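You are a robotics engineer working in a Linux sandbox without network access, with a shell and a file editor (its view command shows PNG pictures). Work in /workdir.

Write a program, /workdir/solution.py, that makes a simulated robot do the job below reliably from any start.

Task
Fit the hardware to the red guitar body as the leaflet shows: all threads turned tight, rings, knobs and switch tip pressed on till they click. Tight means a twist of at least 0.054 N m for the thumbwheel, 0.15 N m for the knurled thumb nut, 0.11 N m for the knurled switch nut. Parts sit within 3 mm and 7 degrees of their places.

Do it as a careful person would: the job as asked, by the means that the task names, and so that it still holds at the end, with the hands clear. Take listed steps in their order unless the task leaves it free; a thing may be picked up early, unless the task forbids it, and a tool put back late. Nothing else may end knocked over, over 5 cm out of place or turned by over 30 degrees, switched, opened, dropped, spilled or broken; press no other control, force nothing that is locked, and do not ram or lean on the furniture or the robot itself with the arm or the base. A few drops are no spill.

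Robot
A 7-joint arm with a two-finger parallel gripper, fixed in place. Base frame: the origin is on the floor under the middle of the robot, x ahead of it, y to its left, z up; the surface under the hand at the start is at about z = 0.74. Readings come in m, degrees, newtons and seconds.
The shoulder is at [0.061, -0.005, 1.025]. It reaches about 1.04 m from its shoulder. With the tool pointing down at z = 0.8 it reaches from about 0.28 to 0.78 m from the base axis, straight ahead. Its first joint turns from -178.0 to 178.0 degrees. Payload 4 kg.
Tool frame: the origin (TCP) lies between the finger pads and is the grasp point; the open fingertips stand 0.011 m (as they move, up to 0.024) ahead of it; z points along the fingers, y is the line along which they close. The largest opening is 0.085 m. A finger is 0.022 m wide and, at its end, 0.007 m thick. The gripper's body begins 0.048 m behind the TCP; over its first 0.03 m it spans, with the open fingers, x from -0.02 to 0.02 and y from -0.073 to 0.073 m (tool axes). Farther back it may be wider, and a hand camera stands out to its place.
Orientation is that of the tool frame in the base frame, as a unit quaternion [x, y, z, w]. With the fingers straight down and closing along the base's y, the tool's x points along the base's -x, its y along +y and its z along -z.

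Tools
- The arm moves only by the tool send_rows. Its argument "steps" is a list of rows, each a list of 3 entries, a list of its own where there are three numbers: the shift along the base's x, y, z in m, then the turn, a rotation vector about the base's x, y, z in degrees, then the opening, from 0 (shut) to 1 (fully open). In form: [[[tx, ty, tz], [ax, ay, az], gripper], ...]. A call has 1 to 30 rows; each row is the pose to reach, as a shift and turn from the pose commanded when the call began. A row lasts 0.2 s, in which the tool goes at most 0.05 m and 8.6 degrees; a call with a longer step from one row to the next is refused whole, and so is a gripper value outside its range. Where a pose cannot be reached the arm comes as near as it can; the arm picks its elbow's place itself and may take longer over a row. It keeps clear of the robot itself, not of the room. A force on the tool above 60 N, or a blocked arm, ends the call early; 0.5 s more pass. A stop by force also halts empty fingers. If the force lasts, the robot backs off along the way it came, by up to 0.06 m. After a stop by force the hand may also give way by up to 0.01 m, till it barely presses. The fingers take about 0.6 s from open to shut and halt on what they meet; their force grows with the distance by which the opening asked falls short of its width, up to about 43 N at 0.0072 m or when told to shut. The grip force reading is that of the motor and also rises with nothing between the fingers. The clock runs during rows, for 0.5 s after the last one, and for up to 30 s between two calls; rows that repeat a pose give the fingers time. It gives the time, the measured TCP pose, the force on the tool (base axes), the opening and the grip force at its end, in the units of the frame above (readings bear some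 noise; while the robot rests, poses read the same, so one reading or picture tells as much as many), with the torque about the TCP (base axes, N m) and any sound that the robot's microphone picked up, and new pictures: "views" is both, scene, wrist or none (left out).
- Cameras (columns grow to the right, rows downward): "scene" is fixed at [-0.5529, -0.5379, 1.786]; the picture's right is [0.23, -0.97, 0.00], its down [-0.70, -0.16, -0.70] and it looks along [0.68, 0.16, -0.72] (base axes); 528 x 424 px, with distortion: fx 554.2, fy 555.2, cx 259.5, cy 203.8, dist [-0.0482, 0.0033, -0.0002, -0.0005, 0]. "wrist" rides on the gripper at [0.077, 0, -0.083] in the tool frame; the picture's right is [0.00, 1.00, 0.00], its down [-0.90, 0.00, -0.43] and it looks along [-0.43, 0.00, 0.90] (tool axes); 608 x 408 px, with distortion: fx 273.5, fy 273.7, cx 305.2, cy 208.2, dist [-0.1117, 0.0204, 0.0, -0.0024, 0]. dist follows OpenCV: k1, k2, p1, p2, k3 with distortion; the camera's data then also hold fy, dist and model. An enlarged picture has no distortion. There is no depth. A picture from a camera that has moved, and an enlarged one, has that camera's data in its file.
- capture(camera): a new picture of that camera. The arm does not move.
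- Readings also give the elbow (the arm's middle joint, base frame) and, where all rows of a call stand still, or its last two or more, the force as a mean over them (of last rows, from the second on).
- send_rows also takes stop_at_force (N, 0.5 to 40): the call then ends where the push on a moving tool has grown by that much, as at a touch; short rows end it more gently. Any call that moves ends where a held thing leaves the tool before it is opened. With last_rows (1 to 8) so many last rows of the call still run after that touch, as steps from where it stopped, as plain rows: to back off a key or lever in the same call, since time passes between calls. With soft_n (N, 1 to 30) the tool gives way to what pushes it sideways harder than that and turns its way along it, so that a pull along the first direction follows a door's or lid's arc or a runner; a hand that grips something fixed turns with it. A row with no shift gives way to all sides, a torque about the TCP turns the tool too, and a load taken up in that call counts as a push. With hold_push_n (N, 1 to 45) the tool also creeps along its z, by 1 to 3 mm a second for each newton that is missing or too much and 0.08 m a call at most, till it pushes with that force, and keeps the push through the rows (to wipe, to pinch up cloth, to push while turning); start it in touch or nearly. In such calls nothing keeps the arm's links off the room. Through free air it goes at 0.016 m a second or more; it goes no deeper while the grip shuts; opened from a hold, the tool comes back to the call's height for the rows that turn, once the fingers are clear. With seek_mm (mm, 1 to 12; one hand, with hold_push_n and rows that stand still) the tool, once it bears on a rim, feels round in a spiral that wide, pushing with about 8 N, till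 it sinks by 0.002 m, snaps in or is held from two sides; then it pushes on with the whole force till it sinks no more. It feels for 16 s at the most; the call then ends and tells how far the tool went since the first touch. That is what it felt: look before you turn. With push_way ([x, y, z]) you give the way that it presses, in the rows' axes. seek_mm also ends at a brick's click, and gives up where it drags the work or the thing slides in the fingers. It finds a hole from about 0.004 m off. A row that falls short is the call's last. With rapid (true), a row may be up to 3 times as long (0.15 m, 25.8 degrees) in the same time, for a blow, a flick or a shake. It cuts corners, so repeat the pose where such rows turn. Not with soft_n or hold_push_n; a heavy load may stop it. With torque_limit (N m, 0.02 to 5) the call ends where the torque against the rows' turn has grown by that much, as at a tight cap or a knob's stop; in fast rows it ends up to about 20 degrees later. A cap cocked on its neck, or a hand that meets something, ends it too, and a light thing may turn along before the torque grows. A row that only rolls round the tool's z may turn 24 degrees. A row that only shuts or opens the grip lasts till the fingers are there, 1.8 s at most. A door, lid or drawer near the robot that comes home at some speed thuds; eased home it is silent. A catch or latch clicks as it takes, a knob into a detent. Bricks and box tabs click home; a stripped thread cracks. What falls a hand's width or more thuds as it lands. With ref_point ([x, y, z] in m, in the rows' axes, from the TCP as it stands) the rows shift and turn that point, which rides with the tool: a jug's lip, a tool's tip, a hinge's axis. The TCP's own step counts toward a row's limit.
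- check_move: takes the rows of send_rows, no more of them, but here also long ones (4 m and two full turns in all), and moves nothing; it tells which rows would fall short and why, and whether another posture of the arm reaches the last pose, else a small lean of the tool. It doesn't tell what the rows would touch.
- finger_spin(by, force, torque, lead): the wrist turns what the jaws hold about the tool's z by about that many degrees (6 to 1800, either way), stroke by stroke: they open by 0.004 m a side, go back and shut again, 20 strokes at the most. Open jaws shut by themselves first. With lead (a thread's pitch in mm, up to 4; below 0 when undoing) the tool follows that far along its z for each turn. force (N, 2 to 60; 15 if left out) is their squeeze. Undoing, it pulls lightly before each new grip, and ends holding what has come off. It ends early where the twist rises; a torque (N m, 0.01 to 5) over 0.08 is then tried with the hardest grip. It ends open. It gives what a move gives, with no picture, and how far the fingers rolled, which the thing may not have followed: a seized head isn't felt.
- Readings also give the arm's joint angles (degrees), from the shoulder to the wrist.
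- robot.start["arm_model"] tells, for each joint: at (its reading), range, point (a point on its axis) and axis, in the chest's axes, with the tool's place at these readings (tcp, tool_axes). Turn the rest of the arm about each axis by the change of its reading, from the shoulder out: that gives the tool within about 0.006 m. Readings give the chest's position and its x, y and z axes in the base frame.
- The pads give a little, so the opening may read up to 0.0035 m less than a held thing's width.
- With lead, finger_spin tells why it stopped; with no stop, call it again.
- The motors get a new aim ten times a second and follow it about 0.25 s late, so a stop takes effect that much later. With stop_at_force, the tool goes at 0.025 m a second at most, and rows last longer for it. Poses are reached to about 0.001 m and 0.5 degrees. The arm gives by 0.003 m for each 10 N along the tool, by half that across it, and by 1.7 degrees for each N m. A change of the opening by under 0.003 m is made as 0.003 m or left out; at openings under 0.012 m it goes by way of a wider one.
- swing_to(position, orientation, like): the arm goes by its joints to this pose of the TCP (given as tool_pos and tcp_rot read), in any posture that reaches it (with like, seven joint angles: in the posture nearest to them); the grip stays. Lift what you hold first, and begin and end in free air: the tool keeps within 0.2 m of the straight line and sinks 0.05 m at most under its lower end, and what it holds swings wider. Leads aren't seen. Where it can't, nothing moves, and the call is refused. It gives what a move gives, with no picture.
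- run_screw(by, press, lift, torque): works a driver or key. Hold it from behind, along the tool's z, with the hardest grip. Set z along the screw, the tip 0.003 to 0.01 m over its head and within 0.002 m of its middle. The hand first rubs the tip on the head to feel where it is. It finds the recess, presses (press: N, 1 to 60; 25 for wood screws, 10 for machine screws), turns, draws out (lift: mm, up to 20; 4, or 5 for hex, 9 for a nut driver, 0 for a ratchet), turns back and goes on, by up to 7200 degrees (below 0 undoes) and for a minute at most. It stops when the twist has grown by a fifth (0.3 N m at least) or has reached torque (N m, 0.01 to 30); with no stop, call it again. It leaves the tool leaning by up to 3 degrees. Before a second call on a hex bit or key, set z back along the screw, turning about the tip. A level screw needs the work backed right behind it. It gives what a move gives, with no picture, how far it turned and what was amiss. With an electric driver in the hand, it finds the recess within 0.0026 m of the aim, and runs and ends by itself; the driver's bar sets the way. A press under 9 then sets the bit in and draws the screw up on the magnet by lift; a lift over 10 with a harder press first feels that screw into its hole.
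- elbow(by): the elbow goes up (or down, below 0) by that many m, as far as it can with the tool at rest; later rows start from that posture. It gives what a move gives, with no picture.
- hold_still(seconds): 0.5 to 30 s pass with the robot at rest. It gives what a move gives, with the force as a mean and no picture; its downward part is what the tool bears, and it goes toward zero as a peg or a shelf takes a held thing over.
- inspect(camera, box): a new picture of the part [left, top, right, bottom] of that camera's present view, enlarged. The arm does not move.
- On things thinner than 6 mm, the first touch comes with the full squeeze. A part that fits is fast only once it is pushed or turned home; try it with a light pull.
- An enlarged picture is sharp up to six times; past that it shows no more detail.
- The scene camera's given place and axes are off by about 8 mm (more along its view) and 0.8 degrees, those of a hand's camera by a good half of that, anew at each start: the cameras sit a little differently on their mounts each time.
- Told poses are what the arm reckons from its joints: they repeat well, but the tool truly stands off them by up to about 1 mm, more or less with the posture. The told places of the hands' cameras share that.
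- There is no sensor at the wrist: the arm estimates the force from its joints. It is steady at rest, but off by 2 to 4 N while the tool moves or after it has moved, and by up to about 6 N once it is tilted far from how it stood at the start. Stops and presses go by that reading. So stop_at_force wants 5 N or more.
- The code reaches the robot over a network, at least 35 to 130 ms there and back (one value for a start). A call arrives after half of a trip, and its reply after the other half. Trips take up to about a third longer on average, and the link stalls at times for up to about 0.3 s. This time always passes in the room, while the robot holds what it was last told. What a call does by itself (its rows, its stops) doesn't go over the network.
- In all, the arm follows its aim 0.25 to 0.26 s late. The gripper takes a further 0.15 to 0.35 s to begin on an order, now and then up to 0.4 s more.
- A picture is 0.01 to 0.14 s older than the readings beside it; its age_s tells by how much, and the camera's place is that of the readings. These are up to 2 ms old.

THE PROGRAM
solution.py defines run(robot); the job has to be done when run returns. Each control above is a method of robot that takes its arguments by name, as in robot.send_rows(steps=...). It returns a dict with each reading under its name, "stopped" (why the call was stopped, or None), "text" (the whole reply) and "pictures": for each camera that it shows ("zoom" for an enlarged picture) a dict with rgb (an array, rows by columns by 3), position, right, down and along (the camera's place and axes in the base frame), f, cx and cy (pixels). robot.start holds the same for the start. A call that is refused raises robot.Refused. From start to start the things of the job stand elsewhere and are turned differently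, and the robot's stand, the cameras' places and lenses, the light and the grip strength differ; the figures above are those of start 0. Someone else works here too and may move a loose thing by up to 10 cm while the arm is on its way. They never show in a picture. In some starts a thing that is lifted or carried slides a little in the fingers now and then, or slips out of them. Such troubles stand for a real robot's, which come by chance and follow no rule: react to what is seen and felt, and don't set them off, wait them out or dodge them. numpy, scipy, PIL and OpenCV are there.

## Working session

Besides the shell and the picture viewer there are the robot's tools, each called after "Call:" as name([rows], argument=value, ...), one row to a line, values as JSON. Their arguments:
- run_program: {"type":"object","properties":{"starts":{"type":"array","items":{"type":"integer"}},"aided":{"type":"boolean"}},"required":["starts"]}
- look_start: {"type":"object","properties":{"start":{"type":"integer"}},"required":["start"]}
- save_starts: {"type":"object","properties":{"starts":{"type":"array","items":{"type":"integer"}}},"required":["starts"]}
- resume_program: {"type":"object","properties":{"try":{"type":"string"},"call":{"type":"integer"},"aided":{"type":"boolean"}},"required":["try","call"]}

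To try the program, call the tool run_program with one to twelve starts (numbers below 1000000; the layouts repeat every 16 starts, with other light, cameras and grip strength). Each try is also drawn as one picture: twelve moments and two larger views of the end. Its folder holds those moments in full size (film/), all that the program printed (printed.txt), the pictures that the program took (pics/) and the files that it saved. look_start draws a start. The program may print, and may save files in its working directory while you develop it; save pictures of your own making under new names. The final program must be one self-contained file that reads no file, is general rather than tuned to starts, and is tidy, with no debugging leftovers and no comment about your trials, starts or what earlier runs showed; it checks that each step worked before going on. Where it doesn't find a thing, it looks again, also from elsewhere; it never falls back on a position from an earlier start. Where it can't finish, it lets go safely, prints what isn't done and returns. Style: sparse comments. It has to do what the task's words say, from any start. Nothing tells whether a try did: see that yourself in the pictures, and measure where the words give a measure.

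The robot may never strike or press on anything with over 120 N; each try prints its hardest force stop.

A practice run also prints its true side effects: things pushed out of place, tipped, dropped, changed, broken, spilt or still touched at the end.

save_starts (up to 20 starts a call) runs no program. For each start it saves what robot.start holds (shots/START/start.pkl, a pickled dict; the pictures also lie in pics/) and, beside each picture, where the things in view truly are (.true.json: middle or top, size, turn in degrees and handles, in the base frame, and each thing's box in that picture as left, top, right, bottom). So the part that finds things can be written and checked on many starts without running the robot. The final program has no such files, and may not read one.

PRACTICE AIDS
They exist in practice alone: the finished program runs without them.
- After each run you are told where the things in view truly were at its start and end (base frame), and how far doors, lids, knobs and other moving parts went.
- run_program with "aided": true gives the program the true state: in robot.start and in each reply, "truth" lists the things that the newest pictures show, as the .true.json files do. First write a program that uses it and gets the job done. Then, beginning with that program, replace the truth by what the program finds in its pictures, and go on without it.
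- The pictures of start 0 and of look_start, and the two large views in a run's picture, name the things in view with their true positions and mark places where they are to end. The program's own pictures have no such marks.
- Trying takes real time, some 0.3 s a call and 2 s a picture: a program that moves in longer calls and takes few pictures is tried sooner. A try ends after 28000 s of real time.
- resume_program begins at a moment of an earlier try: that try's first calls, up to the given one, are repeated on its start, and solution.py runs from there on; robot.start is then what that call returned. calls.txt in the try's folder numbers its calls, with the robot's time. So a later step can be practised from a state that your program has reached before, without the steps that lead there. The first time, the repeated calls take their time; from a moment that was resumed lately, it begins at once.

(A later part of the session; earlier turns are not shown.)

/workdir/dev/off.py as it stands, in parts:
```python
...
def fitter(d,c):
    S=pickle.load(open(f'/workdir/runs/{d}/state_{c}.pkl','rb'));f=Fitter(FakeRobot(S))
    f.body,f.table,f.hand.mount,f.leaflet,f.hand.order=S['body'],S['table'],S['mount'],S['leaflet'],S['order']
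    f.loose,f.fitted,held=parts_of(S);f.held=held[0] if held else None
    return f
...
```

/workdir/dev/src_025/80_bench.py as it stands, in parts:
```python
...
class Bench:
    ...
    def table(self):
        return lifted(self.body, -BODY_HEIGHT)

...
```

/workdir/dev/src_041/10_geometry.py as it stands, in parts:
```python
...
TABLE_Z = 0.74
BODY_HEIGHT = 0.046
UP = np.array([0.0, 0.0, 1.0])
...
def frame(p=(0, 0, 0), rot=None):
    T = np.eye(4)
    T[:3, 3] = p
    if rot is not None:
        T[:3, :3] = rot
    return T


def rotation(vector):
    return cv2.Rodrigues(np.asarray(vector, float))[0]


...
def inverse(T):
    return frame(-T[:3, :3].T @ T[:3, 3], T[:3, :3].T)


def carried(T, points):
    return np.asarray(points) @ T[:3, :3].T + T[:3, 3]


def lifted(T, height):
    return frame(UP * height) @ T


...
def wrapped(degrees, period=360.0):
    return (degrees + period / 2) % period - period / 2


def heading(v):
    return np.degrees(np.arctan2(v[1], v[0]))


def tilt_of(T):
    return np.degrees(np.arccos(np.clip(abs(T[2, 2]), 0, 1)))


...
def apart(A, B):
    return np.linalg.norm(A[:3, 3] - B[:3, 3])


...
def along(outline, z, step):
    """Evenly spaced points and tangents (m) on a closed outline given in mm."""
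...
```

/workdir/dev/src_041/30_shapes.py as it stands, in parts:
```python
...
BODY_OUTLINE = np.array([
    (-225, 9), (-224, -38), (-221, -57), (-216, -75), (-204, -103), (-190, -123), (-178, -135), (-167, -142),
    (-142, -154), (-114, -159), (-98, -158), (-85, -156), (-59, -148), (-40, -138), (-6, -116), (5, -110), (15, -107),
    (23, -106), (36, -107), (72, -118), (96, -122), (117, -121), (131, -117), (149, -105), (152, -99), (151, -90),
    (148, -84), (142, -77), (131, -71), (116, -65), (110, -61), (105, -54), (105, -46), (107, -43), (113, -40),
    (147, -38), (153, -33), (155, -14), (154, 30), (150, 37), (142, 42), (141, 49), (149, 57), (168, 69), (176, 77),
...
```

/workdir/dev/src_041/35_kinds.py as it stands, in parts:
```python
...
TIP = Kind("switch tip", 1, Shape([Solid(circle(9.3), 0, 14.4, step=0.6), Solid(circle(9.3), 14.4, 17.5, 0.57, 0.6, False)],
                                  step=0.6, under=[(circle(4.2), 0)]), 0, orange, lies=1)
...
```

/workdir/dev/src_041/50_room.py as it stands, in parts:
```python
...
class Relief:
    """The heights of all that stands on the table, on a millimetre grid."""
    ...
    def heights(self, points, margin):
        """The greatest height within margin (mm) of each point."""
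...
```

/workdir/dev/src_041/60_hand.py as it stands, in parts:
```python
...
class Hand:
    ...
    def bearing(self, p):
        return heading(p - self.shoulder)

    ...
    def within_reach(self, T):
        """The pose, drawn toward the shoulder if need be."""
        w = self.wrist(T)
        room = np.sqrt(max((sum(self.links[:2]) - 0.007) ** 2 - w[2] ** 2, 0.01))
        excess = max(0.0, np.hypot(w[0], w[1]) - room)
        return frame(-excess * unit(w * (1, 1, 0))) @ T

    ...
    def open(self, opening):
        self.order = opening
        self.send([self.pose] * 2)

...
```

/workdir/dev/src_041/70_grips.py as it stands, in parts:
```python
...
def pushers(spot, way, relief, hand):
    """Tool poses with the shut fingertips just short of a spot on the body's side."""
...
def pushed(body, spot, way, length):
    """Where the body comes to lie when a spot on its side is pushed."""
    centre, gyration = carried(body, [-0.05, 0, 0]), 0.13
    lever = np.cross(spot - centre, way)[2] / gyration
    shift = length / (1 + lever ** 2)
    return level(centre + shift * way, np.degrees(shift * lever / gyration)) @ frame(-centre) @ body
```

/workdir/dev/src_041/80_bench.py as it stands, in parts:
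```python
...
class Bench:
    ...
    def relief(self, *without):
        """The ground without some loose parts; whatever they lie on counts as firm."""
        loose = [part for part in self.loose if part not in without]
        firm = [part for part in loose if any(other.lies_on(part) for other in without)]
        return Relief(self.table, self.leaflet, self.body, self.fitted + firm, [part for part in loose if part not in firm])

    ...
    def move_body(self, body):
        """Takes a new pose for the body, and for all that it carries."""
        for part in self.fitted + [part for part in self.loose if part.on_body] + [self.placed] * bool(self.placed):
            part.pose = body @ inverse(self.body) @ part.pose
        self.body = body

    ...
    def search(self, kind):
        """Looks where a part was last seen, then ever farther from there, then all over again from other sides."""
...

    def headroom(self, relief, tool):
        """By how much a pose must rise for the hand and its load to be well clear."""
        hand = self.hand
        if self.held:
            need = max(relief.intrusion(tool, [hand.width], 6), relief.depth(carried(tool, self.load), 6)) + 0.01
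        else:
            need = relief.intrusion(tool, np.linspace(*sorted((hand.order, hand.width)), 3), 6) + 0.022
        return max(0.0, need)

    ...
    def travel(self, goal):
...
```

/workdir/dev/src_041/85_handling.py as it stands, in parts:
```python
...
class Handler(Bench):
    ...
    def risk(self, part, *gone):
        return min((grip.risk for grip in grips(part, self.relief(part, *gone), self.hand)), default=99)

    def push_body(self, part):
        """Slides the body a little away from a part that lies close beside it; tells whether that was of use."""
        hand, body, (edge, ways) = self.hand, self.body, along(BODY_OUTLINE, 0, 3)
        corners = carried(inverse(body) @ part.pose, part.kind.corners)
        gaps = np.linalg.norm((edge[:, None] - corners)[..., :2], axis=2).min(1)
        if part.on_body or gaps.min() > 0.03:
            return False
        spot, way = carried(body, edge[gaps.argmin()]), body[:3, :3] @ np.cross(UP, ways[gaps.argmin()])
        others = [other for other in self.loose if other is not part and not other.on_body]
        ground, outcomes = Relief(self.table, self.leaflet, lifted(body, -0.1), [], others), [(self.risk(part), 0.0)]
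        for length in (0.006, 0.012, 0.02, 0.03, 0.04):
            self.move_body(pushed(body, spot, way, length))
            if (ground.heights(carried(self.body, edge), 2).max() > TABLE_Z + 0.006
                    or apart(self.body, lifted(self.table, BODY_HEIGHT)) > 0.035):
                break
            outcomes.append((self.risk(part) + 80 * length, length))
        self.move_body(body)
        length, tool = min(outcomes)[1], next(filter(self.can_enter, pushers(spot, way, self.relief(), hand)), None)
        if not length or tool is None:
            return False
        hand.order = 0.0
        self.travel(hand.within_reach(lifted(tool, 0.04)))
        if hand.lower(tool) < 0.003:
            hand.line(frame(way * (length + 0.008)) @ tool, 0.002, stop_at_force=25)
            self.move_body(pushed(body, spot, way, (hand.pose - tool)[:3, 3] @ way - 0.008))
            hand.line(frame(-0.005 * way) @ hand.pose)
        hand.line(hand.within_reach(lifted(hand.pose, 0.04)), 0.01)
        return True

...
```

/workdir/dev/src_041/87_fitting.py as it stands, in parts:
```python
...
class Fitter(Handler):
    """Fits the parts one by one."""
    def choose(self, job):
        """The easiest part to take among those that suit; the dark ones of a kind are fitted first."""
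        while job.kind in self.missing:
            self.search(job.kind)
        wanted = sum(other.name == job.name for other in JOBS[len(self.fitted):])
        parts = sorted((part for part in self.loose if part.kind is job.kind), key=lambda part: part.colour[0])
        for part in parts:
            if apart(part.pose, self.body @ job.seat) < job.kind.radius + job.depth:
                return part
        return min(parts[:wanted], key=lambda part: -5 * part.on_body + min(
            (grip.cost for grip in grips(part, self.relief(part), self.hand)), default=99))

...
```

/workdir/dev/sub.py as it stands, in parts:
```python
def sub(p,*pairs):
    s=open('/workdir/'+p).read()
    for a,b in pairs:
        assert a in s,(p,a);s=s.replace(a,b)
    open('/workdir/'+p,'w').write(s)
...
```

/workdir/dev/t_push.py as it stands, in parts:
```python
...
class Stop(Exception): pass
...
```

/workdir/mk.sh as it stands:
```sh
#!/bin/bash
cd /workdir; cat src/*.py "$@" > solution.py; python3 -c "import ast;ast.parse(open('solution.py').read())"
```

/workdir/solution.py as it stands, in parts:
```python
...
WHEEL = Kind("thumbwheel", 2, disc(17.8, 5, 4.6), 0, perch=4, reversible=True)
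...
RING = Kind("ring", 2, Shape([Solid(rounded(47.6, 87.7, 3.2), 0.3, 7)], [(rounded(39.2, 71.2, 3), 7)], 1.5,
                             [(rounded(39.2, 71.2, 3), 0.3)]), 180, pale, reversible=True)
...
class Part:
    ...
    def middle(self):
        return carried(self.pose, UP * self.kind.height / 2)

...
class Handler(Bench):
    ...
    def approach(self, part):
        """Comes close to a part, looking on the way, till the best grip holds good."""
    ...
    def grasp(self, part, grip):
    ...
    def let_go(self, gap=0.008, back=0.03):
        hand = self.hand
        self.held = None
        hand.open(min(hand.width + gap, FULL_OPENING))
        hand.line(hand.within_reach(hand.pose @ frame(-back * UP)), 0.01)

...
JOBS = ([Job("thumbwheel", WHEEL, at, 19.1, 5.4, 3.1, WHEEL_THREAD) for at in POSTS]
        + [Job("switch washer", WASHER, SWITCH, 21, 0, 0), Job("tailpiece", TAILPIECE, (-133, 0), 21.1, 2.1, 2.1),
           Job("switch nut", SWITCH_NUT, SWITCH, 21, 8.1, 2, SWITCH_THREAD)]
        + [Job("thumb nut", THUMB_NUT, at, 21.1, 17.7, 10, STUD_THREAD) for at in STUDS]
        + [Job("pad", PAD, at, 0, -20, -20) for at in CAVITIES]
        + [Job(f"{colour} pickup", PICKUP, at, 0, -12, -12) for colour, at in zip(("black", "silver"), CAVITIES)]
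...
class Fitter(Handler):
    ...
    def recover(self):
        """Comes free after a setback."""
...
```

```bash
cd /workdir; cat dev/t_push.py; cat dev/e20.py; cat dev/e10.py; cat dev/mkres.py; cat dev/e19.py; cat dev/devtools.py | head -150
```

```text
exec(open('/workdir/dev/off.py').read())
import re,collections
def last(d,c): return max(n for n in (int(re.findall(r'state_(\d+)',f)[0]) for f in glob.glob(f'/workdir/runs/{d}/state_*.pkl')) if n<=c)
class Stop(Exception): pass
def trial(d,c,kind,x,y,yaw=0,z=.004,show=True):
    f=fitter(d,last(d,c));p=next(p for p in f.loose if p.kind is kind);p.pose=f.table@level([x,y,z],yaw)@kind.lying
    R=[];r0=f.risk;f.risk=lambda *a:(R.append(round(float(r0(*a)),1)),R[-1])[1]
    def tr(T): raise Stop(f'tilt {tilt_of(T):.0f} yaw {wrapped(heading(T[:3,0])-f.hand.bearing(T[:3,3])):.0f}')
    f.travel=tr;t0=time.time()
    try: out=f.push_body(p)
    except Stop as e: out=e
    print(d,kind.name,round(x*1e3),round(y*1e3),R,out,f'{time.time()-t0:.0f}s',flush=True)
if len(sys.argv)<2:
    trial('039_start106',230,SWITCH_NUT,.0973,.1357)
    trial('039_start103',1700,GUARD,.1891,.129,-26.5)
    trial('039_start103',60,WHEEL,-.229,-.051)
else:
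    e,w=along(BODY_OUTLINE,0,70)
    for p,t in zip(e,w): trial(sys.argv[1],100,SWITCH_NUT,*(p-.0085*np.cross(UP,t))[:2])
_restore=restore
def restore(f,S):
    _restore(f,S);p=next(p for p in f.loose if p.kind is SWITCH_NUT);f.loose.remove(p);f.last_seen=carried(f.table,[.09,.13,0]);f.hand.order=.085
LIMIT=5
_rough=rough_body
def rough_body(v):
    r=_rough(v);print('rough',round(float(r[0]),2));return r
_loc=locate_body
def locate_body(*a,**k):
    r=_loc(*a,**k);print('loc',round(float(r[0]),2),end=' ');return r
_cal=calibrate
def calibrate(*a):
    r=_cal(*a);print('cal',round(r[2]*1e3,2));return r
def run(robot):
    R=Traced(robot);f=Fitter(R);R.bench=f;hand=f.hand
    try:
        if 'STATE' in globals(): restore(f,STATE)
        else:
            f.persist(f.find_body);f.persist(f.survey);print([(p.kind.name,round(float(p.score),2)) for p in f.loose],f.leaflet,'MISSING',[k.name for k in f.missing]);mark(f,'surveyed')
        for job in JOBS[len(f.fitted):globals().get('LIMIT')]:
            print('=====',job.name,job.at)
            f.persist(f.fit,job);mark(f,'done')
    except Exception: _tb.print_exc(file=_sys.stdout)
    try:
        f.withdraw()
        for x in (-.11,.06):
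            hand.order=.085;f.travel(hand.aimed(carried(f.body,[x,0,0]),.3,heading(f.body[:3,1]),15));hand.look(carried(f.body,box([x-.1,x+.1],[-.13,.13],[0])))
    except Exception: _tb.print_exc(file=_sys.stdout)
    dump()
    print(' '*3000);print('FITTED',len(f.fitted))
# usage: mkres.py rundir call exp.py  -> solution.py with STATE embedded
import sys,base64,subprocess
d,c,e=sys.argv[1:4]
b=base64.b64encode(open(f'/workdir/runs/{d}/state_{c}.pkl','rb').read()).decode()
open('/workdir/dev/_state.py','w').write(f"import base64\nSTATE=pickle.loads(base64.b64decode('{b}'))\n")
subprocess.run(['/workdir/mk.sh','dev/devtools.py','dev/_state.py',e])
PATIENCE=4400
ARM=[None,None,0,set()]
_grasp=Fitter.grasp
def _g(s,part,grip):
    if ARM[1] is None: ARM[1]=np.random.default_rng(int(abs(s.robot.start['tool_pos'][0]*1e6)+abs(s.robot.start['tool_pos'][1]*1e4)+globals().get('SEED',0)))
    ARM[0]=None;_grasp(s,part,grip)
    if ARM[1].random()<globals().get('ODDS',.33) and s.hand.reply['clock']<3300 and len(s.fitted) not in ARM[3]: ARM[0]=ARM[1].uniform(0,7)
Fitter.grasp=_g
_send=Hand.send
def _s(s,poses,openings=None,**o):
    f=s.robot.bench
    if ARM[0] is None or not f.held or o or openings: return _send(s,poses,openings,**o)
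    def gap(T): return min(-cv2.pointPolygonTest(np.float32(BODY_OUTLINE),tuple(p[:2]*1e3),True) for p in carried(inverse(f.body)@T@f.held.pose,f.held.kind.corners[::3]))
    all_=[s.pose]+list(poses);g=[gap(T) for T in all_]
    k=next((i for i in range(len(poses)) if g[i]>ARM[0]>=g[i+1]),None)
    if k is None: return _send(s,poses)
    t=(g[k]-ARM[0])/(g[k]-g[k+1]);T=all_[k].copy();T[:3,3]+=t*(all_[k+1]-all_[k])[:3,3]
    ARM[0]=None;ARM[3].add(len(f.fitted));w=s.width
    if _send(s,list(poses[:k])+[T,T]): return s.reply['stopped']
    _send(s,[s.pose]*2,[min(w+.008,.085)]*2);_send(s,[s.pose]*3);ARM[2]+=1
    print('DROP',f.held.kind.name,carried(inverse(f.table),s.pose[:3,3])*1e3,f"t={s.reply['clock']:.0f} w={s.width*1e3:.0f}")
    s.reply['stopped']='the held thing left the tool';return s.reply['stopped']
Hand.send=_s

import pickle, time as _time, traceback as _tb, sys as _sys
LOG=[];VERBOSE=[1];CALLS=[0];FITS=[]
np.set_printoptions(precision=1,suppress=True,linewidth=200)
def keep(tag, view, **k):
    LOG.append(dict(tag=tag,call=CALLS[0],pic=dict(jpg=cv2.imencode('.jpg',np.ascontiguousarray(view.rgb),[cv2.IMWRITE_JPEG_QUALITY,92])[1].tobytes(),f=view.f,cx=view.centre[0],cy=view.centre[1],dist=view.k),camera=view.camera,tool=view.tool,opening=view.opening,**k))
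def dump(**k):
    pickle.dump(dict(log=LOG,**k),open('log.pkl','wb'))
KNOWN={'clock','tool_pos','tcp_rot','wrist_force','torque','grip_width','grip_force','joint angles','elbow','chest position','chest axes','stopped','text','pictures','truth','arm_model','stops so far'}
class Traced:
    def __init__(s,r):
        s.r=r;s.start=r.start;s.Refused=r.Refused;s.bench=None
        if 'STATE' in globals():
            s.start=dict(r.start);s.start['arm_model']=STATE['arm_model'];CALLS[0]=STATE['call']
            s.start['pictures']=dict(wrist=dict(STATE['lens'],rgb=np.zeros((408,608,3),np.uint8)))
            if 'tool_pos' not in s.start: s.start.update(STATE['reply'])
    def __getattr__(s,n):
        f=getattr(s.r,n)
        def g(**k):
            r=f(**k);CALLS[0]+=1
            x={a:v for a,v in r.items() if a not in KNOWN and not a.startswith(('joints allow','stopped in','mean f')) and n!='elbow'}
            if r.get('heard') and n in('inspect','check_move') or r.get('heard') not in(None,'snap','pop'): print('   SOUND',n,r.get('heard'),r['text'][:300])
            if n=='check_move':
                if 'every row' not in r['text']: print('   check',r['text'][:110])
            elif n not in('inspect','elbow') and (VERBOSE[0]>1 or VERBOSE[0] and (r.get('stopped') or x or n not in('send_rows','swing_to') or len(k)>1 and n=='send_rows' and 'torque_limit' not in k and k.get('stop_at_force')!=15)):
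                b=s.bench.body if s.bench and s.bench.body is not None else np.eye(4)
                print(f"   #{CALLS[0]} {n[:4]} {' '.join(f'{a[:6]}={v}' for a,v in k.items() if a not in('steps','push_way','position','like','orientation'))} p{carried(inverse(b),r['tool_pos'])*1e3} F{np.array(r['wrist_force'])} w{r['grip_width']*1e3:.1f} j={r['joint angles'][5]:.0f},{r['joint angles'][6]:.0f}",(r['stopped'] or '').replace('stopped in ','').replace('the force on the tool changed by as much as was asked','touch').split(';')[0][:70],x or '')
            return r
        return g
def rel(b,P):
    Q=inverse(b)@P;return f"{Q[:3,3]*1e3} rot{np.degrees(rotvec(Q))}"
def state(f):
    return dict(call=CALLS[0],arm_model=f.robot.start['arm_model'],lens={k:v for k,v in f.hand.lens.items() if k!='rgb'},reply={k:v for k,v in f.hand.reply.items() if k not in('pictures','truth')},body=f.body,table=f.table,mount=f.hand.mount,leaflet=f.leaflet,order=f.hand.order,offsets=f.hand.offsets,
      parts={g:[(p.kind.name,p.pose,getattr(p,'colour',None),getattr(p,'score',1)) for p in L if p] for g,L in(('loose',f.loose),('fitted',f.fitted),('held',[f.held]))})
def restore(f,S):
    K={k.name:k for k in KINDS+RESTS}
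    f.body,f.hand.mount,f.leaflet,f.hand.order,f.hand.offsets=S['body'],S['mount'],S['leaflet'],S['order'],S['offsets']
    f.table=S.get('table',lifted(f.body,-BODY_HEIGHT))
    def mk(n,P,c,s):
        p=Part(K[n],P,[]);p.colour,p.score=c,s;return p
    f.loose,f.fitted,held=([mk(*a) for a in S['parts'][g]] for g in('loose','fitted','held'));f.held=held[0] if held else None
def mark(f,name):
    pickle.dump(state(f),open(f'state_{CALLS[0]}.pkl','wb'));print(f'== {name} at call {CALLS[0]} t={f.hand.reply["clock"]:.0f}')
_look=Hand.look
def _l(s,p):
    v=_look(s,p);keep('look',v,by=_sys._getframe(3).f_code.co_name);return v
Hand.look=_l
_support=support
def support(views,shape,pose):
    r=_support(views,shape,pose);FITS.append((r,pose));del FITS[:-4];return r
def _wrap(name,show,before=lambda s,a:None):
    g=getattr(Fitter,name)
    def h(s,*a,**k):
        b=before(s,a)
        try: r=g(s,*a,**k)
        except Setback:
            print(f' [{CALLS[0]}] {name} FAILED sup',[round(float(x),2) for x,_ in FITS[-2:]]);raise
        print(f' [{CALLS[0]}] {name}',show(s,a,r,b));return r
    setattr(Fitter,name,h)
_wrap('watch',lambda s,a,r,b:f"{rel(s.table,a[0].pose)} sup {FITS[-1][0]:.2f}")
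_wrap('approach',lambda s,a,r,b:f"{a[0].kind.name} final={r.final} risk={r.risk:.1f} cost={r.cost:.1f} tilt={tilt_of(r.tool):.0f} width={r.width*1e3:.0f} open={r.opening*1e3:.0f} held={r.held[:3,3]*1e3}")
_wrap('grasp',lambda s,a,r,b:f"w={s.hand.width*1e3:.1f} g={s.hand.reply['grip_force']:.0f}")
_wrap('set_aside',lambda s,a,r,b:rel(s.body,s.loose[-1].pose))
_wrap('check_body',lambda s,a,r,b:f'{rel(b,s.body)} seen {[(round(float(x),2),rel(b,P)) for x,P in FITS[-3:] if x==max(y for y,_ in FITS[-3:])][:1]}',lambda s,a:s.body)
PATIENCE=4200
_unflip=Hand.unflip
def _u(s):
    print(' UNFLIP',s.reply['joint angles']);_unflip(s);print(' ->',s.reply['joint angles'])
Hand.unflip=_u
for _n in('scan','hunt'): _wrap(_n,lambda s,a,r,b:f"{np.array(a[1:4])*[1e3,1e3,1]} found {[(p.kind.name,rel(s.table,p.pose),round(float(p.score),2)) for p in s.loose[b:]]}",lambda s,a:len(s.loose))
_wrap('sight_body',lambda s,a,r,b:f"{((inverse(b)@r)[:2,3]*1e3)} sup {FITS[-2][0]:.2f} {FITS[-1][0]:.2f}",lambda s,a:s.body)
_wrap('check_hold',lambda s,a,r,b:f"shift {(s.held.pose-b)[:3,3]*1e3} rot {np.degrees(rotvec(s.held.pose@inverse(b)))} sup {[round(float(x),2) for x,_ in FITS[-3:]]} w={s.hand.width*1e3:.1f}",lambda s,a:s.held.pose.copy())
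_wrap('insert',lambda s,a,r,b:'foot '+rel(r,s.hand.pose@s.held.pose))
_press=Hand.press
def _p(s,travel):
    v=VERBOSE[0];VERBOSE[0]=2;print(f' [{CALLS[0]}] press travel {travel*1e3:.1f}');_press(s,travel);VERBOSE[0]=v
Hand.press=_p
_wrap('hindrance',lambda s,a,r,b:r and r.kind.name)
_wrap('take_stock',lambda s,a,r,b:[k.name for k in s.missing])
_wrap('tamp',lambda s,a,r,b:r)
_wrap('tighten',lambda s,a,r,b:f'{r} calls {CALLS[0]-b}',lambda s,a:CALLS[0])
_wrap('sits',lambda s,a,r,b:f"{r} {rel(s.placed.pose,FITS[-1][1])} sup {FITS[-1][0]:.2f}")
_conf=Hunt.confirmed
def _c(s,poses,sv):
    p=_conf(s,poses,sv);print(f'   suspect n={len(poses)} top={s.merit([s.view],poses[0]):.2f} score={p.score:.2f} at {carried(s.relief.back,p.middle)*1e3} z.up={p.pose[2,2]:.2f}');return p
Hunt.confirmed=_c
_wrap('push_body',lambda s,a,r,b:f'{r} predicted {rel(b,s.body)}',lambda s,a:s.body)
```

```bash
cd /workdir; cat > /tmp/ed.py <<'EOF'
exec(open('dev/sub.py').read())
s=open('src/85_handling.py').read()
a=s.index('    def push_body(self, part):');b=s.index('        hand.order = 0.0\n        self.travel(hand.within_reach(lifted(tool, 0.04)))')
new='''    def push_length(self, part, spot, way):
        """How far a spot on the body's side is best pushed to free a part."""
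        body, edge = self.body, along(BODY_OUTLINE, 0, 3)[0]
        others = [other for other in self.loose if other is not part and not other.on_body]
        ground, outcomes = Relief(self.table, self.leaflet, lifted(body, -0.1), [], others), [(self.risk(part), 0.0)]
        for length in (0.006, 0.012, 0.02, 0.03, 0.04):
            self.move_body(pushed(body, spot, way, length))
            if (ground.heights(carried(self.body, edge), 2).max() > TABLE_Z + 0.006
                    or apart(self.body, lifted(self.table, BODY_HEIGHT)) > 0.035):
                break
            outcomes.append((self.risk(part) + 80 * length, length))
        self.move_body(body)
        return min(outcomes)[1]

    def push_body(self, part):
        """Slides the body a little away from a part that lies close beside it; tells whether that was of use."""
        hand, body, (edge, ways) = self.hand, self.body, along(BODY_OUTLINE, 0, 3)
        corners = carried(inverse(body) @ part.pose, part.kind.corners)
        gaps = np.linalg.norm((edge[:, None] - corners)[..., :2], axis=2).min(1)
        if part.on_body or gaps.min() > 0.03:
            return False
        for i in [gaps.argmin(), *(7 * gaps[::7].argsort()[:7])]:
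            spot, way = carried(body, edge[i]), body[:3, :3] @ np.cross(UP, ways[i])
            tool = next(filter(self.can_enter, pushers(spot, way, self.relief(), hand)), None)
            length = tool is not None and self.push_length(part, spot, way)
            if length:
                break
        else:
            return False
'''
open('src/85_handling.py','w').write(s[:a]+new+s[b:])
EOF
python3 /tmp/ed.py; cat > dev/t_push2.py <<'EOF'
exec(open('/workdir/dev/t_push.py').read().split('if len(sys.argv)')[0])
_pl=Fitter.push_length
def pl(s,part,spot,way):
    r=_pl(s,part,spot,way);print('   spot',(carried(inverse(s.body),spot)*1e3).round(),(s.body[:3,:3].T@way).round(2),r,flush=True);return r
Fitter.push_length=pl
f=fitter('041_start124',1094);p=next(p for p in f.loose if p.kind is TIP)
p.pose=f.table@frame([.1562,-.0415,.0077],rotation(np.radians([122.8,3,-128.7])))
R=[];r0=f.risk;f.risk=lambda *a:(R.append(round(float(r0(*a)),1)),R[-1])[1]
def tr(T): raise Stop(f'tilt {tilt_of(T):.0f} yaw {wrapped(heading(T[:3,0])-f.hand.bearing(T[:3,3])):.0f}')
f.travel=tr;t0=time.time()
try: out=f.push_body(p)
except Stop as e: out=e
print(R,out,time.time()-t0)
EOF
timeout 500 python3 dev/t_push2.py
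```

```text
   spot [143. -38.   0.] [-0.06  1.    0.  ] 0.0
   spot [143. -38.   0.] [-0.06  1.    0.  ] 0.0
   spot [154. -24.   0.] [-0.99  0.1   0.  ] 0.03
[99.0, 99.0, 99.0, 99.0, 99.0, 99.0, 99.0, 99.0, 99.0, 99.0, 99.0, 99.0, 5.8, 3.3, 0.1] tilt 0 yaw 2 24.605443477630615
```

```bash
cd /workdir; cat > /tmp/ed.py <<'EOF'
exec(open('dev/sub.py').read())
sub('src/80_bench.py',('''    def headroom(self, relief, tool):''','''    def glance_round(self):
        """Looks for whatever else is missing round the place of the last loss, where it could be in the way."""
        place, self.last_seen = self.last_seen, None
        for kind, look in product(self.missing if place is not None else (), (self.scan, self.hunt)):
            if kind in self.missing:
                look(kind, *carried(inverse(self.table), place)[:2], 0)

    def headroom(self, relief, tool):'''))
sub('src/87_fitting.py',('''            self.search(job.kind)
        wanted''','''            self.search(job.kind)
        self.glance_round()
        wanted'''))
EOF
python3 /tmp/ed.py
sed -n 395,436p runs/041_start112/calls.txt | cut -c1-160; sed -n 1092,1112p runs/041_start124/calls.txt | cut -c1-160; ls runs/041_start112/*.pkl; cat src/60_hand.py
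```

```text
395 996.7 s send_rows
396 996.8 s inspect
397 997.8 s inspect
398 998.4 s check_move
399 1003.0 s send_rows
400 1003.2 s inspect
401 1003.6 s check_move
402 1004.8 s send_rows
403 1007.7 s send_rows
404 1009.8 s send_rows
405 1011.6 s send_rows
406 1014.2 s send_rows
407 1015.6 s send_rows
408 1017.3 s send_rows
409 1018.5 s send_rows
410 1019.9 s send_rows
411 1020.1 s check_move
412 1023.6 s send_rows
413 1023.7 s inspect
414 1024.8 s check_move
415 1029.1 s send_rows
416 1029.2 s inspect
417 1029.3 s inspect
418 1030.1 s check_move
419 1032.2 s send_rows
420 1032.3 s inspect
421 1033.4 s check_move
422 1037.1 s send_rows
423 1037.2 s inspect
424 1037.4 s check_move
425 1042.3 s send_rows
426 1042.5 s inspect
427 1046.0 s check_move
428 1048.7 s send_rows
429 1048.8 s inspect
430 1050.4 s send_rows
431 1051.8 s send_rows
432 1052.0 s check_move
433 1056.5 s send_rows
434 1056.6 s inspect
435 1058.3 s check_move
436 1062.5 s send_rows
1092 2227.7 s check_move
1093 2231.1 s send_rows
1094 2231.1 s inspect
1095 2231.4 s check_move
1096 2237.1 s send_rows
1097 2237.9 s send_rows
1098 2237.9 s inspect
1099 2238.3 s check_move
1100 2240.2 s send_rows
1101 2242.9 s send_rows
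1102 2244.3 s send_rows
1103 2246.0 s send_rows
1104 2250.5 s send_rows
1105 2251.8 s send_rows
1106 2253.2 s send_rows
1107 2254.5 s send_rows
1108 2255.9 s send_rows
1109 2256.0 s check_move
1110 2259.2 s send_rows
1111 2259.3 s inspect
1112 2260.3 s check_move
runs/041_start112/log.pkl
runs/041_start112/state_131.pkl
runs/041_start112/state_155.pkl
runs/041_start112/state_221.pkl
runs/041_start112/state_26.pkl
runs/041_start112/state_289.pkl
runs/041_start112/state_397.pkl
runs/041_start112/state_78.pkl

# ---------------------------------------------------------------- the arm

FULL_OPENING = 0.085
ARM_GIVE = 0.0003


class Hand:
    """Moves the tool and takes pictures with its camera."""

    def __init__(self, robot):
        self.robot, self.reply = robot, robot.start
        self.order = robot.start["grip_width"]
        self.mount = NOMINAL_MOUNT
        self.lens = robot.start["pictures"]["wrist"]
        self.offsets = []
        self.clicked = False
        model = robot.start["arm_model"]
        shoulder, elbow, wrist = (np.array(model["point"][i]) for i in (1, 3, 5))
        self.shoulder = np.r_[model["point"][0][:2], shoulder[2]] + robot.start["chest position"]
        self.links = [np.linalg.norm(v) for v in (elbow - shoulder, wrist - elbow, model["tcp"] - wrist)]

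    @property
    def pose(self):
        return frame(self.reply["tool_pos"], Rotation.from_quat(self.reply["tcp_rot"]).as_matrix())

    @property
    def width(self):
        return self.reply["grip_width"]

    @property
    def flipped(self):
        """Whether the wrist has come to bend the other way, which leaves its last joint little room."""
        return self.reply["joint angles"][5] < 0

    def bearing(self, p):
        return heading(p - self.shoulder)

    def wrist(self, T):
        return T[:3, 3] - self.links[2] * T[:3, 2] - self.shoulder

    def joints(self, T):
        """Joint angles for a pose with the elbow up, or None where it is out of comfortable reach."""
        upper, fore, _ = self.links
        w = self.wrist(T)
        d = np.linalg.norm(w)
        if not 0.27 < d < upper + fore - 0.008 or np.hypot(w[0], w[1]) < 0.17:
            return None
        bend = np.degrees(np.arccos((d * d - upper ** 2 - fore ** 2) / (2 * upper * fore)))
        raised = np.degrees(np.arccos(w[2] / d) - np.arccos((d * d + upper ** 2 - fore ** 2) / (2 * d * upper)))
        R = ((about(2, heading(w)) @ about(1, raised + bend)).T @ T @ about(2, 180))[:3, :3]
        roll, pitch, spin = heading(R[:, 2]), np.degrees(np.arccos(R[2, 2])), heading(R[2] * (-1, 1, 1))
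        if abs(roll) > 130 or not 12 < pitch < 111 or abs(spin) > 155:
            return None
        return [heading(w), raised, 0.0, bend, -roll, pitch, -spin]

    def within_reach(self, T):
        """The pose, drawn toward the shoulder if need be."""
        w = self.wrist(T)
        room = np.sqrt(max((sum(self.links[:2]) - 0.007) ** 2 - w[2] ** 2, 0.01))
        excess = max(0.0, np.hypot(w[0], w[1]) - room)
        return frame(-excess * unit(w * (1, 1, 0))) @ T

    def call(self, control, **arguments):
        """Calls the robot, and listens for a part that snaps home or pops loose."""
        try:
            reply = getattr(self.robot, control)(**arguments)
        except self.robot.Refused as refusal:
            raise Setback(f"the robot refused a call: {refusal}") from None
        for sound in re.findall("snap|pop", str(reply.get("heard"))):
            self.clicked = sound == "snap"
        return reply

    def ask(self, control, **arguments):
        self.reply = self.call(control, **arguments)
        return self.reply["stopped"]

    def rows(self, poses, openings=None):
        now = self.pose
        grips = np.clip(np.divide(openings or [self.order] * len(poses), FULL_OPENING), 0, 1)
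        return [[(T[:3, 3] - now[:3, 3]).tolist(), np.degrees(rotvec(T @ inverse(now))).tolist(), float(grip)]
                for T, grip in zip(poses, grips)]

    def send(self, poses, openings=None, **options):
        return self.ask("send_rows", steps=self.rows(poses, openings), **options)

    def keeps_clear(self, *goals):
        """Whether the arm keeps off the robot's own stand on its way through the poses."""
        poses = self.path([self.pose, *goals])
        try:
            verdict = self.call("check_move", steps=self.rows(poses[::-1][::1 + len(poses) // 8][::-1]))
        except Setback:
            return True
        return "robot's body" not in verdict["text"]

    def line(self, goal, step=0.03, rest=1, **options):
        """Goes straight to a nearby pose."""
        now = self.pose
        shift, turn = goal[:3, 3] - now[:3, 3], rotvec(goal @ inverse(now))
        n = int(min(30 - rest, 1 + max(np.linalg.norm(shift) / step, np.degrees(np.linalg.norm(turn)) / 8)))
        poses = [frame(now[:3, 3] + shift * s, rotation(turn * s) @ now[:3, :3]) for s in np.arange(1, n + 1) / n]
        return self.send(poses + poses[-1:] * rest, **options)

    def settle(self, goal):
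        """Goes to a nearby pose and makes up for what the arm falls short of it."""
        self.line(goal, 0.01, rest=3)
        if not alike(self.pose, goal, 0.0002, 0.23):
            self.line(goal, rest=3)

    def unload(self):
        """Takes back what the arm has given under a push."""
        push = self.reply["wrist_force"][2]
        if push > 3.5:
            self.send([lifted(self.pose, (push - 1.5) * ARM_GIVE)] * 2)

    def lower(self, goal, force=7):
        """Creeps down to a pose till something is touched; tells how far above it the tool is."""
        self.line(goal, 0.001, stop_at_force=force)
        self.unload()
        return self.pose[2, 3] - goal[2, 3]

    def seek(self):
        """Feels round under a light push for the way down."""
        self.send([self.pose] * 10, hold_push_n=9, push_way=[0, 0, -1], seek_mm=3)
        self.unload()

    def press(self, travel):
        """Pushes ever harder, and straight down, till there is a click or the tool has sunk by travel."""
        idle, floor = np.array(self.reply["wrist_force"]), self.pose[2, 3] - travel
        for step in [0.005] + [0.0025] * 12:
            force = np.array(self.reply["wrist_force"])
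            if self.clicked or force[2] > 48 or self.pose[2, 3] < floor:
                break
            self.send([frame(np.r_[(force - idle)[:2] * ARM_GIVE / 3, -step]) @ self.pose] * 2)
        self.unload()
        self.unload()

    def roll(self, poses, opening, **options):
        """Sets the fingers at the first pose, then goes through the others."""
        openings, self.order = [self.order] + [opening] * (len(poses) + 1), opening
        return self.send(poses[:1] + poses + poses[-1:], openings, **options)

    def unwound(self, T):
        """Position, lean and yaw of a pose, the yaw counted the way the wrist can turn."""
        lean = arc(-UP, T[:3, 2])
        bearing = self.bearing(T[:3, 3])
        yaw = bearing + wrapped(heading(rotation(-lean) @ T[:3, 0]) - bearing)
        return np.r_[T[:3, 3], np.degrees(lean[:2]), yaw]

    def path(self, waypoints):
        """Poses a row apart from the first waypoint to the last."""
        states = [self.unwound(T) for T in waypoints]
        poses = [waypoints[0]]
        for a, b in zip(states, states[1:]):
            turn = np.linalg.norm(b[3:5] - a[3:5]) + abs(b[5] - a[5])
            n = int(1 + max(np.linalg.norm(b[:3] - a[:3]) / 0.025, turn / 7.5))
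            for s in np.linspace(a, b, n + 1)[1:]:
                lean = rotation(np.radians([s[3], s[4], 0]))
                poses.append(self.within_reach(frame(s[:3], lean @ pointing(s[:3], s[5])[:3, :3])))
        return poses[:-1] + waypoints[-1:]

    def follow(self, waypoints):
        """Goes through free air by way of the given poses."""
        poses = [self.pose]
        for T in waypoints:
            poses += self.path([poses[-1], T])[1:]
        if abs(self.reply["joint angles"][2]) > 45:
            self.ask("elbow", by=0.3)
        for i in range(1, len(poses), 22):
            rows = self.path([self.pose, poses[i]])[1:] + poses[i + 1:i + 22]
            if self.send(rows) or not alike(self.pose, rows[-1], 0.015, 6):
                raise Setback(f"the arm was held up on its way ({self.reply['stopped'] or 'out of reach'})")

    def swing(self, T):
        """Goes to a pose by the joints, ending with the elbow up."""
        self.ask("swing_to", position=T[:3, 3].tolist(), like=[float(a) for a in self.joints(T)],
                 orientation=Rotation.from_matrix(T[:3, :3]).as_quat().tolist())

    def unflip(self):
        """Swings the wrist back to its usual posture, high above the table."""
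        self.line(self.within_reach(lifted(self.pose, TABLE_Z + 0.36 - self.pose[2, 3])))
        bearing = self.bearing(self.pose[:3, 3])
        place = carried(level(np.r_[self.shoulder[:2], TABLE_Z + 0.36], bearing), [0.43, 0, 0])
        self.line(frame(place, self.pose[:3, :3]))
        self.swing(pointing(place, bearing, 35))

    def open(self, opening):
        self.order = opening
        self.send([self.pose] * 2)

    def wrap(self, picture):
        camera = told_pose(picture)
        tool = camera @ inverse(NOMINAL_MOUNT)
        self.offsets.append(tool[:3, 3] - self.reply["tool_pos"])
        tool[:3, 3] = self.reply["tool_pos"] + (self.offsets[-1] - np.mean(self.offsets, 0)) / 2
        return View(picture, tool @ self.mount, tool, self.width)

    def zoom(self, centre, half):
        """The enlarged picture round a pixel of the hand camera."""
        size = np.array(self.lens["rgb"].shape[1::-1])
        half = np.clip(half, size / 12, size / 2)
        centre = np.clip(centre, half, size - half)
        corners = np.r_[centre - half, centre + half].round()
        return self.call("inspect", camera="wrist", box=[int(c) for c in corners])["pictures"]["zoom"]

    def look(self, points):
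        """A view that takes in the given points."""
        uv = View(self.lens, self.pose @ self.mount).project(np.asarray(points))
        return self.wrap(self.zoom((uv.min(0) + uv.max(0)) / 2, np.ptp(uv, axis=0) / 2))

    def aimed(self, target, distance, yaw, lean):
        """A pose whose camera faces the target, leaning or turned otherwise where the reach asks for it."""
        outward = wrapped(self.bearing(target) - yaw)
        changes = sorted(product(np.linspace(0, 1, 5), range(-30, 56, 5)), key=lambda c: abs(c[1]) + 30 * c[0])
        for share, more in changes:
            T = pointing((0, 0, 0), yaw + share * outward, np.clip(lean + more, -25, 55))
            camera = T @ self.mount
            T[:3, 3] = target - distance * camera[:3, 2] - camera[:3, 3]
            if self.joints(T):
                return T
        raise Setback("the camera cannot be brought there")
```

```bash
cd /workdir; cat > dev/e21.py <<'EOF'
JOBS[:]=[JOBS[0],JOBS[1],JOBS[15]]
PATIENCE=1700
_survey=Fitter.survey
def _sv(f,*a):
    _survey(f,*a)
    if a or getattr(f,'staged',0): return
    f.staged=1;hand=f.hand
    rng=np.random.default_rng(int(abs(f.robot.start['tool_pos'][0]*1e6)))
    def dropat(kind,spot):
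        for _ in range(3):
            try:
                part=next(p for p in f.loose if p.kind is kind)
                f.grasp(part,f.approach(part))
                T=frame(spot-carried(hand.pose,part.middle))@hand.pose
                T=lifted(T,f.headroom(f.relief(),T)-.006)
                f.travel(T);f.let_go();print('DROP',kind.name,carried(inverse(f.table),spot)*1e3);return
            except (Setback,StopIteration) as e:
                print('staging failed',e);f.recover()
                if kind in f.missing: f.search(kind)
    spot=carried(f.table,[rng.uniform(.125,.15),rng.choice([-1,1])*rng.uniform(.045,.05),.01])
    dropat(TIP,spot);f.last_seen=spot;f.search(TIP)
    ring=min((p for p in f.loose if p.kind is RING),key=lambda p:np.linalg.norm(p.middle[:2]))
    spot=carried(ring.pose,[rng.uniform(-.008,.008),rng.uniform(-.022,.022),.004])
    dropat(WHEEL,spot);f.last_seen=spot;f.loose.remove(ring)
Fitter.survey=_sv
EOF
./mk.sh dev/devtools.py dev/truth.py dev/e21.py dev/e10.py; python3 -c "import ast;ast.parse(open('solution.py').read())"; python3 - <<'EOF'
exec(open('/workdir/dev/off.py').read())
print(np.array(BODY_OUTLINE)[np.array(BODY_OUTLINE)[:,0]>80].round().tolist())
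EOF
```

```text
[[96.0, -122.0], [117.0, -121.0], [131.0, -117.0], [149.0, -105.0], [152.0, -99.0], [151.0, -90.0], [148.0, -84.0], [142.0, -77.0], [131.0, -71.0], [116.0, -65.0], [110.0, -61.0], [105.0, -54.0], [105.0, -46.0], [107.0, -43.0], [113.0, -40.0], [147.0, -38.0], [153.0, -33.0], [155.0, -14.0], [154.0, 30.0], [150.0, 37.0], [142.0, 42.0], [141.0, 49.0], [149.0, 57.0], [168.0, 69.0], [176.0, 77.0], [181.0, 87.0], [183.0, 95.0], [183.0, 101.0], [181.0, 107.0], [173.0, 116.0], [158.0, 124.0], [150.0, 127.0], [129.0, 129.0], [107.0, 128.0], [92.0, 125.0]]
```

```bash
cd /workdir; python3 - <<'EOF'
s=open('dev/e21.py').read()
s=s.replace("spot=carried(f.table,[rng.uniform(.125,.15),rng.choice([-1,1])*rng.uniform(.045,.05),.01])","spot=carried(f.table,[rng.uniform(.118,.15),-rng.uniform(.046,.053),.01] if rng.random()<.7 else [rng.uniform(.152,.16),.046,.01])")
open('dev/e21.py','w').write(s)
EOF
./mk.sh dev/devtools.py dev/truth.py dev/e21.py dev/e10.py; cat dev/truth.py; cat dev/sum.sh
```

```text
TRUTH=[[]]
_zoom=Hand.zoom
def _z(s,centre,half):
    size=np.array(s.lens["rgb"].shape[1::-1]);half=np.clip(half,size/12,size/2);centre=np.clip(centre,half,size-half)
    r=s.call("inspect",camera="wrist",box=[int(c) for c in np.r_[centre-half,centre+half].round()])
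    t=r.get('truth') or [];TRUTH[0]=t.get('things',t) if isinstance(t,dict) else t
    return r["pictures"]["zoom"]
Hand.zoom=_z
_keep=keep
def keep(tag,view,**k): _keep(tag,view,truth=[(t['name'],t['centre'],t['yaw'],t['tilt']) for t in TRUTH[0] if 'centre' in t and 'tilt' in t],**k)
def truth_near(f,kind,p):
    c=[t for t in TRUTH[0] if t['name'].endswith(kind.name) and 'centre' in t]
    if not c: return 'no truth'
    t=min(c,key=lambda t:np.linalg.norm(t['centre']-p))
    return f"true {carried(inverse(f.table),t['centre'])*1e3} tilt {t.get('tilt')} off {np.linalg.norm(t['centre']-p)*1e3:.0f}"
_hunt=Fitter.hunt
def _h(s,kind,x,y,yaw,half=.065):
    LOG.append(dict(tag='hunt',call=CALLS[0],kind=kind.name,at=(x,y,yaw,half),state={k:v for k,v in state(s).items() if k in('body','table','leaflet','parts')}));n=len(s.loose)
    _hunt(s,kind,x,y,yaw,half)
    if len(s.loose)>n: p=s.loose[-1];print(f'  FOUND score {p.score:.2f} tilt {np.degrees(np.arccos(np.clip(p.pose[2,2],-1,1))):.0f}',truth_near(s,kind,p.middle))
Fitter.hunt=_h
#!/bin/bash
# usage: sum.sh RUNPREFIX  -> setbacks per start
for d in /workdir/runs/$1*; do echo "--- $(basename $d) $(grep -c '^== done' $d/printed.txt) done, $(grep '^== ' $d/printed.txt | tail -1 | sed 's/.*t=//') s"
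awk '/^=====/{job=$2" "$3" "$4} /^Setback|Error|Defeat:/{print NR": ["job"] "$0} /MISSING/{sub(/.*MISSING/,""); if($0!=" []")print "MISSING"$0}' $d/printed.txt | cut -c1-140 | sed 's/Setback: //' | head -${2:-14}; done
```

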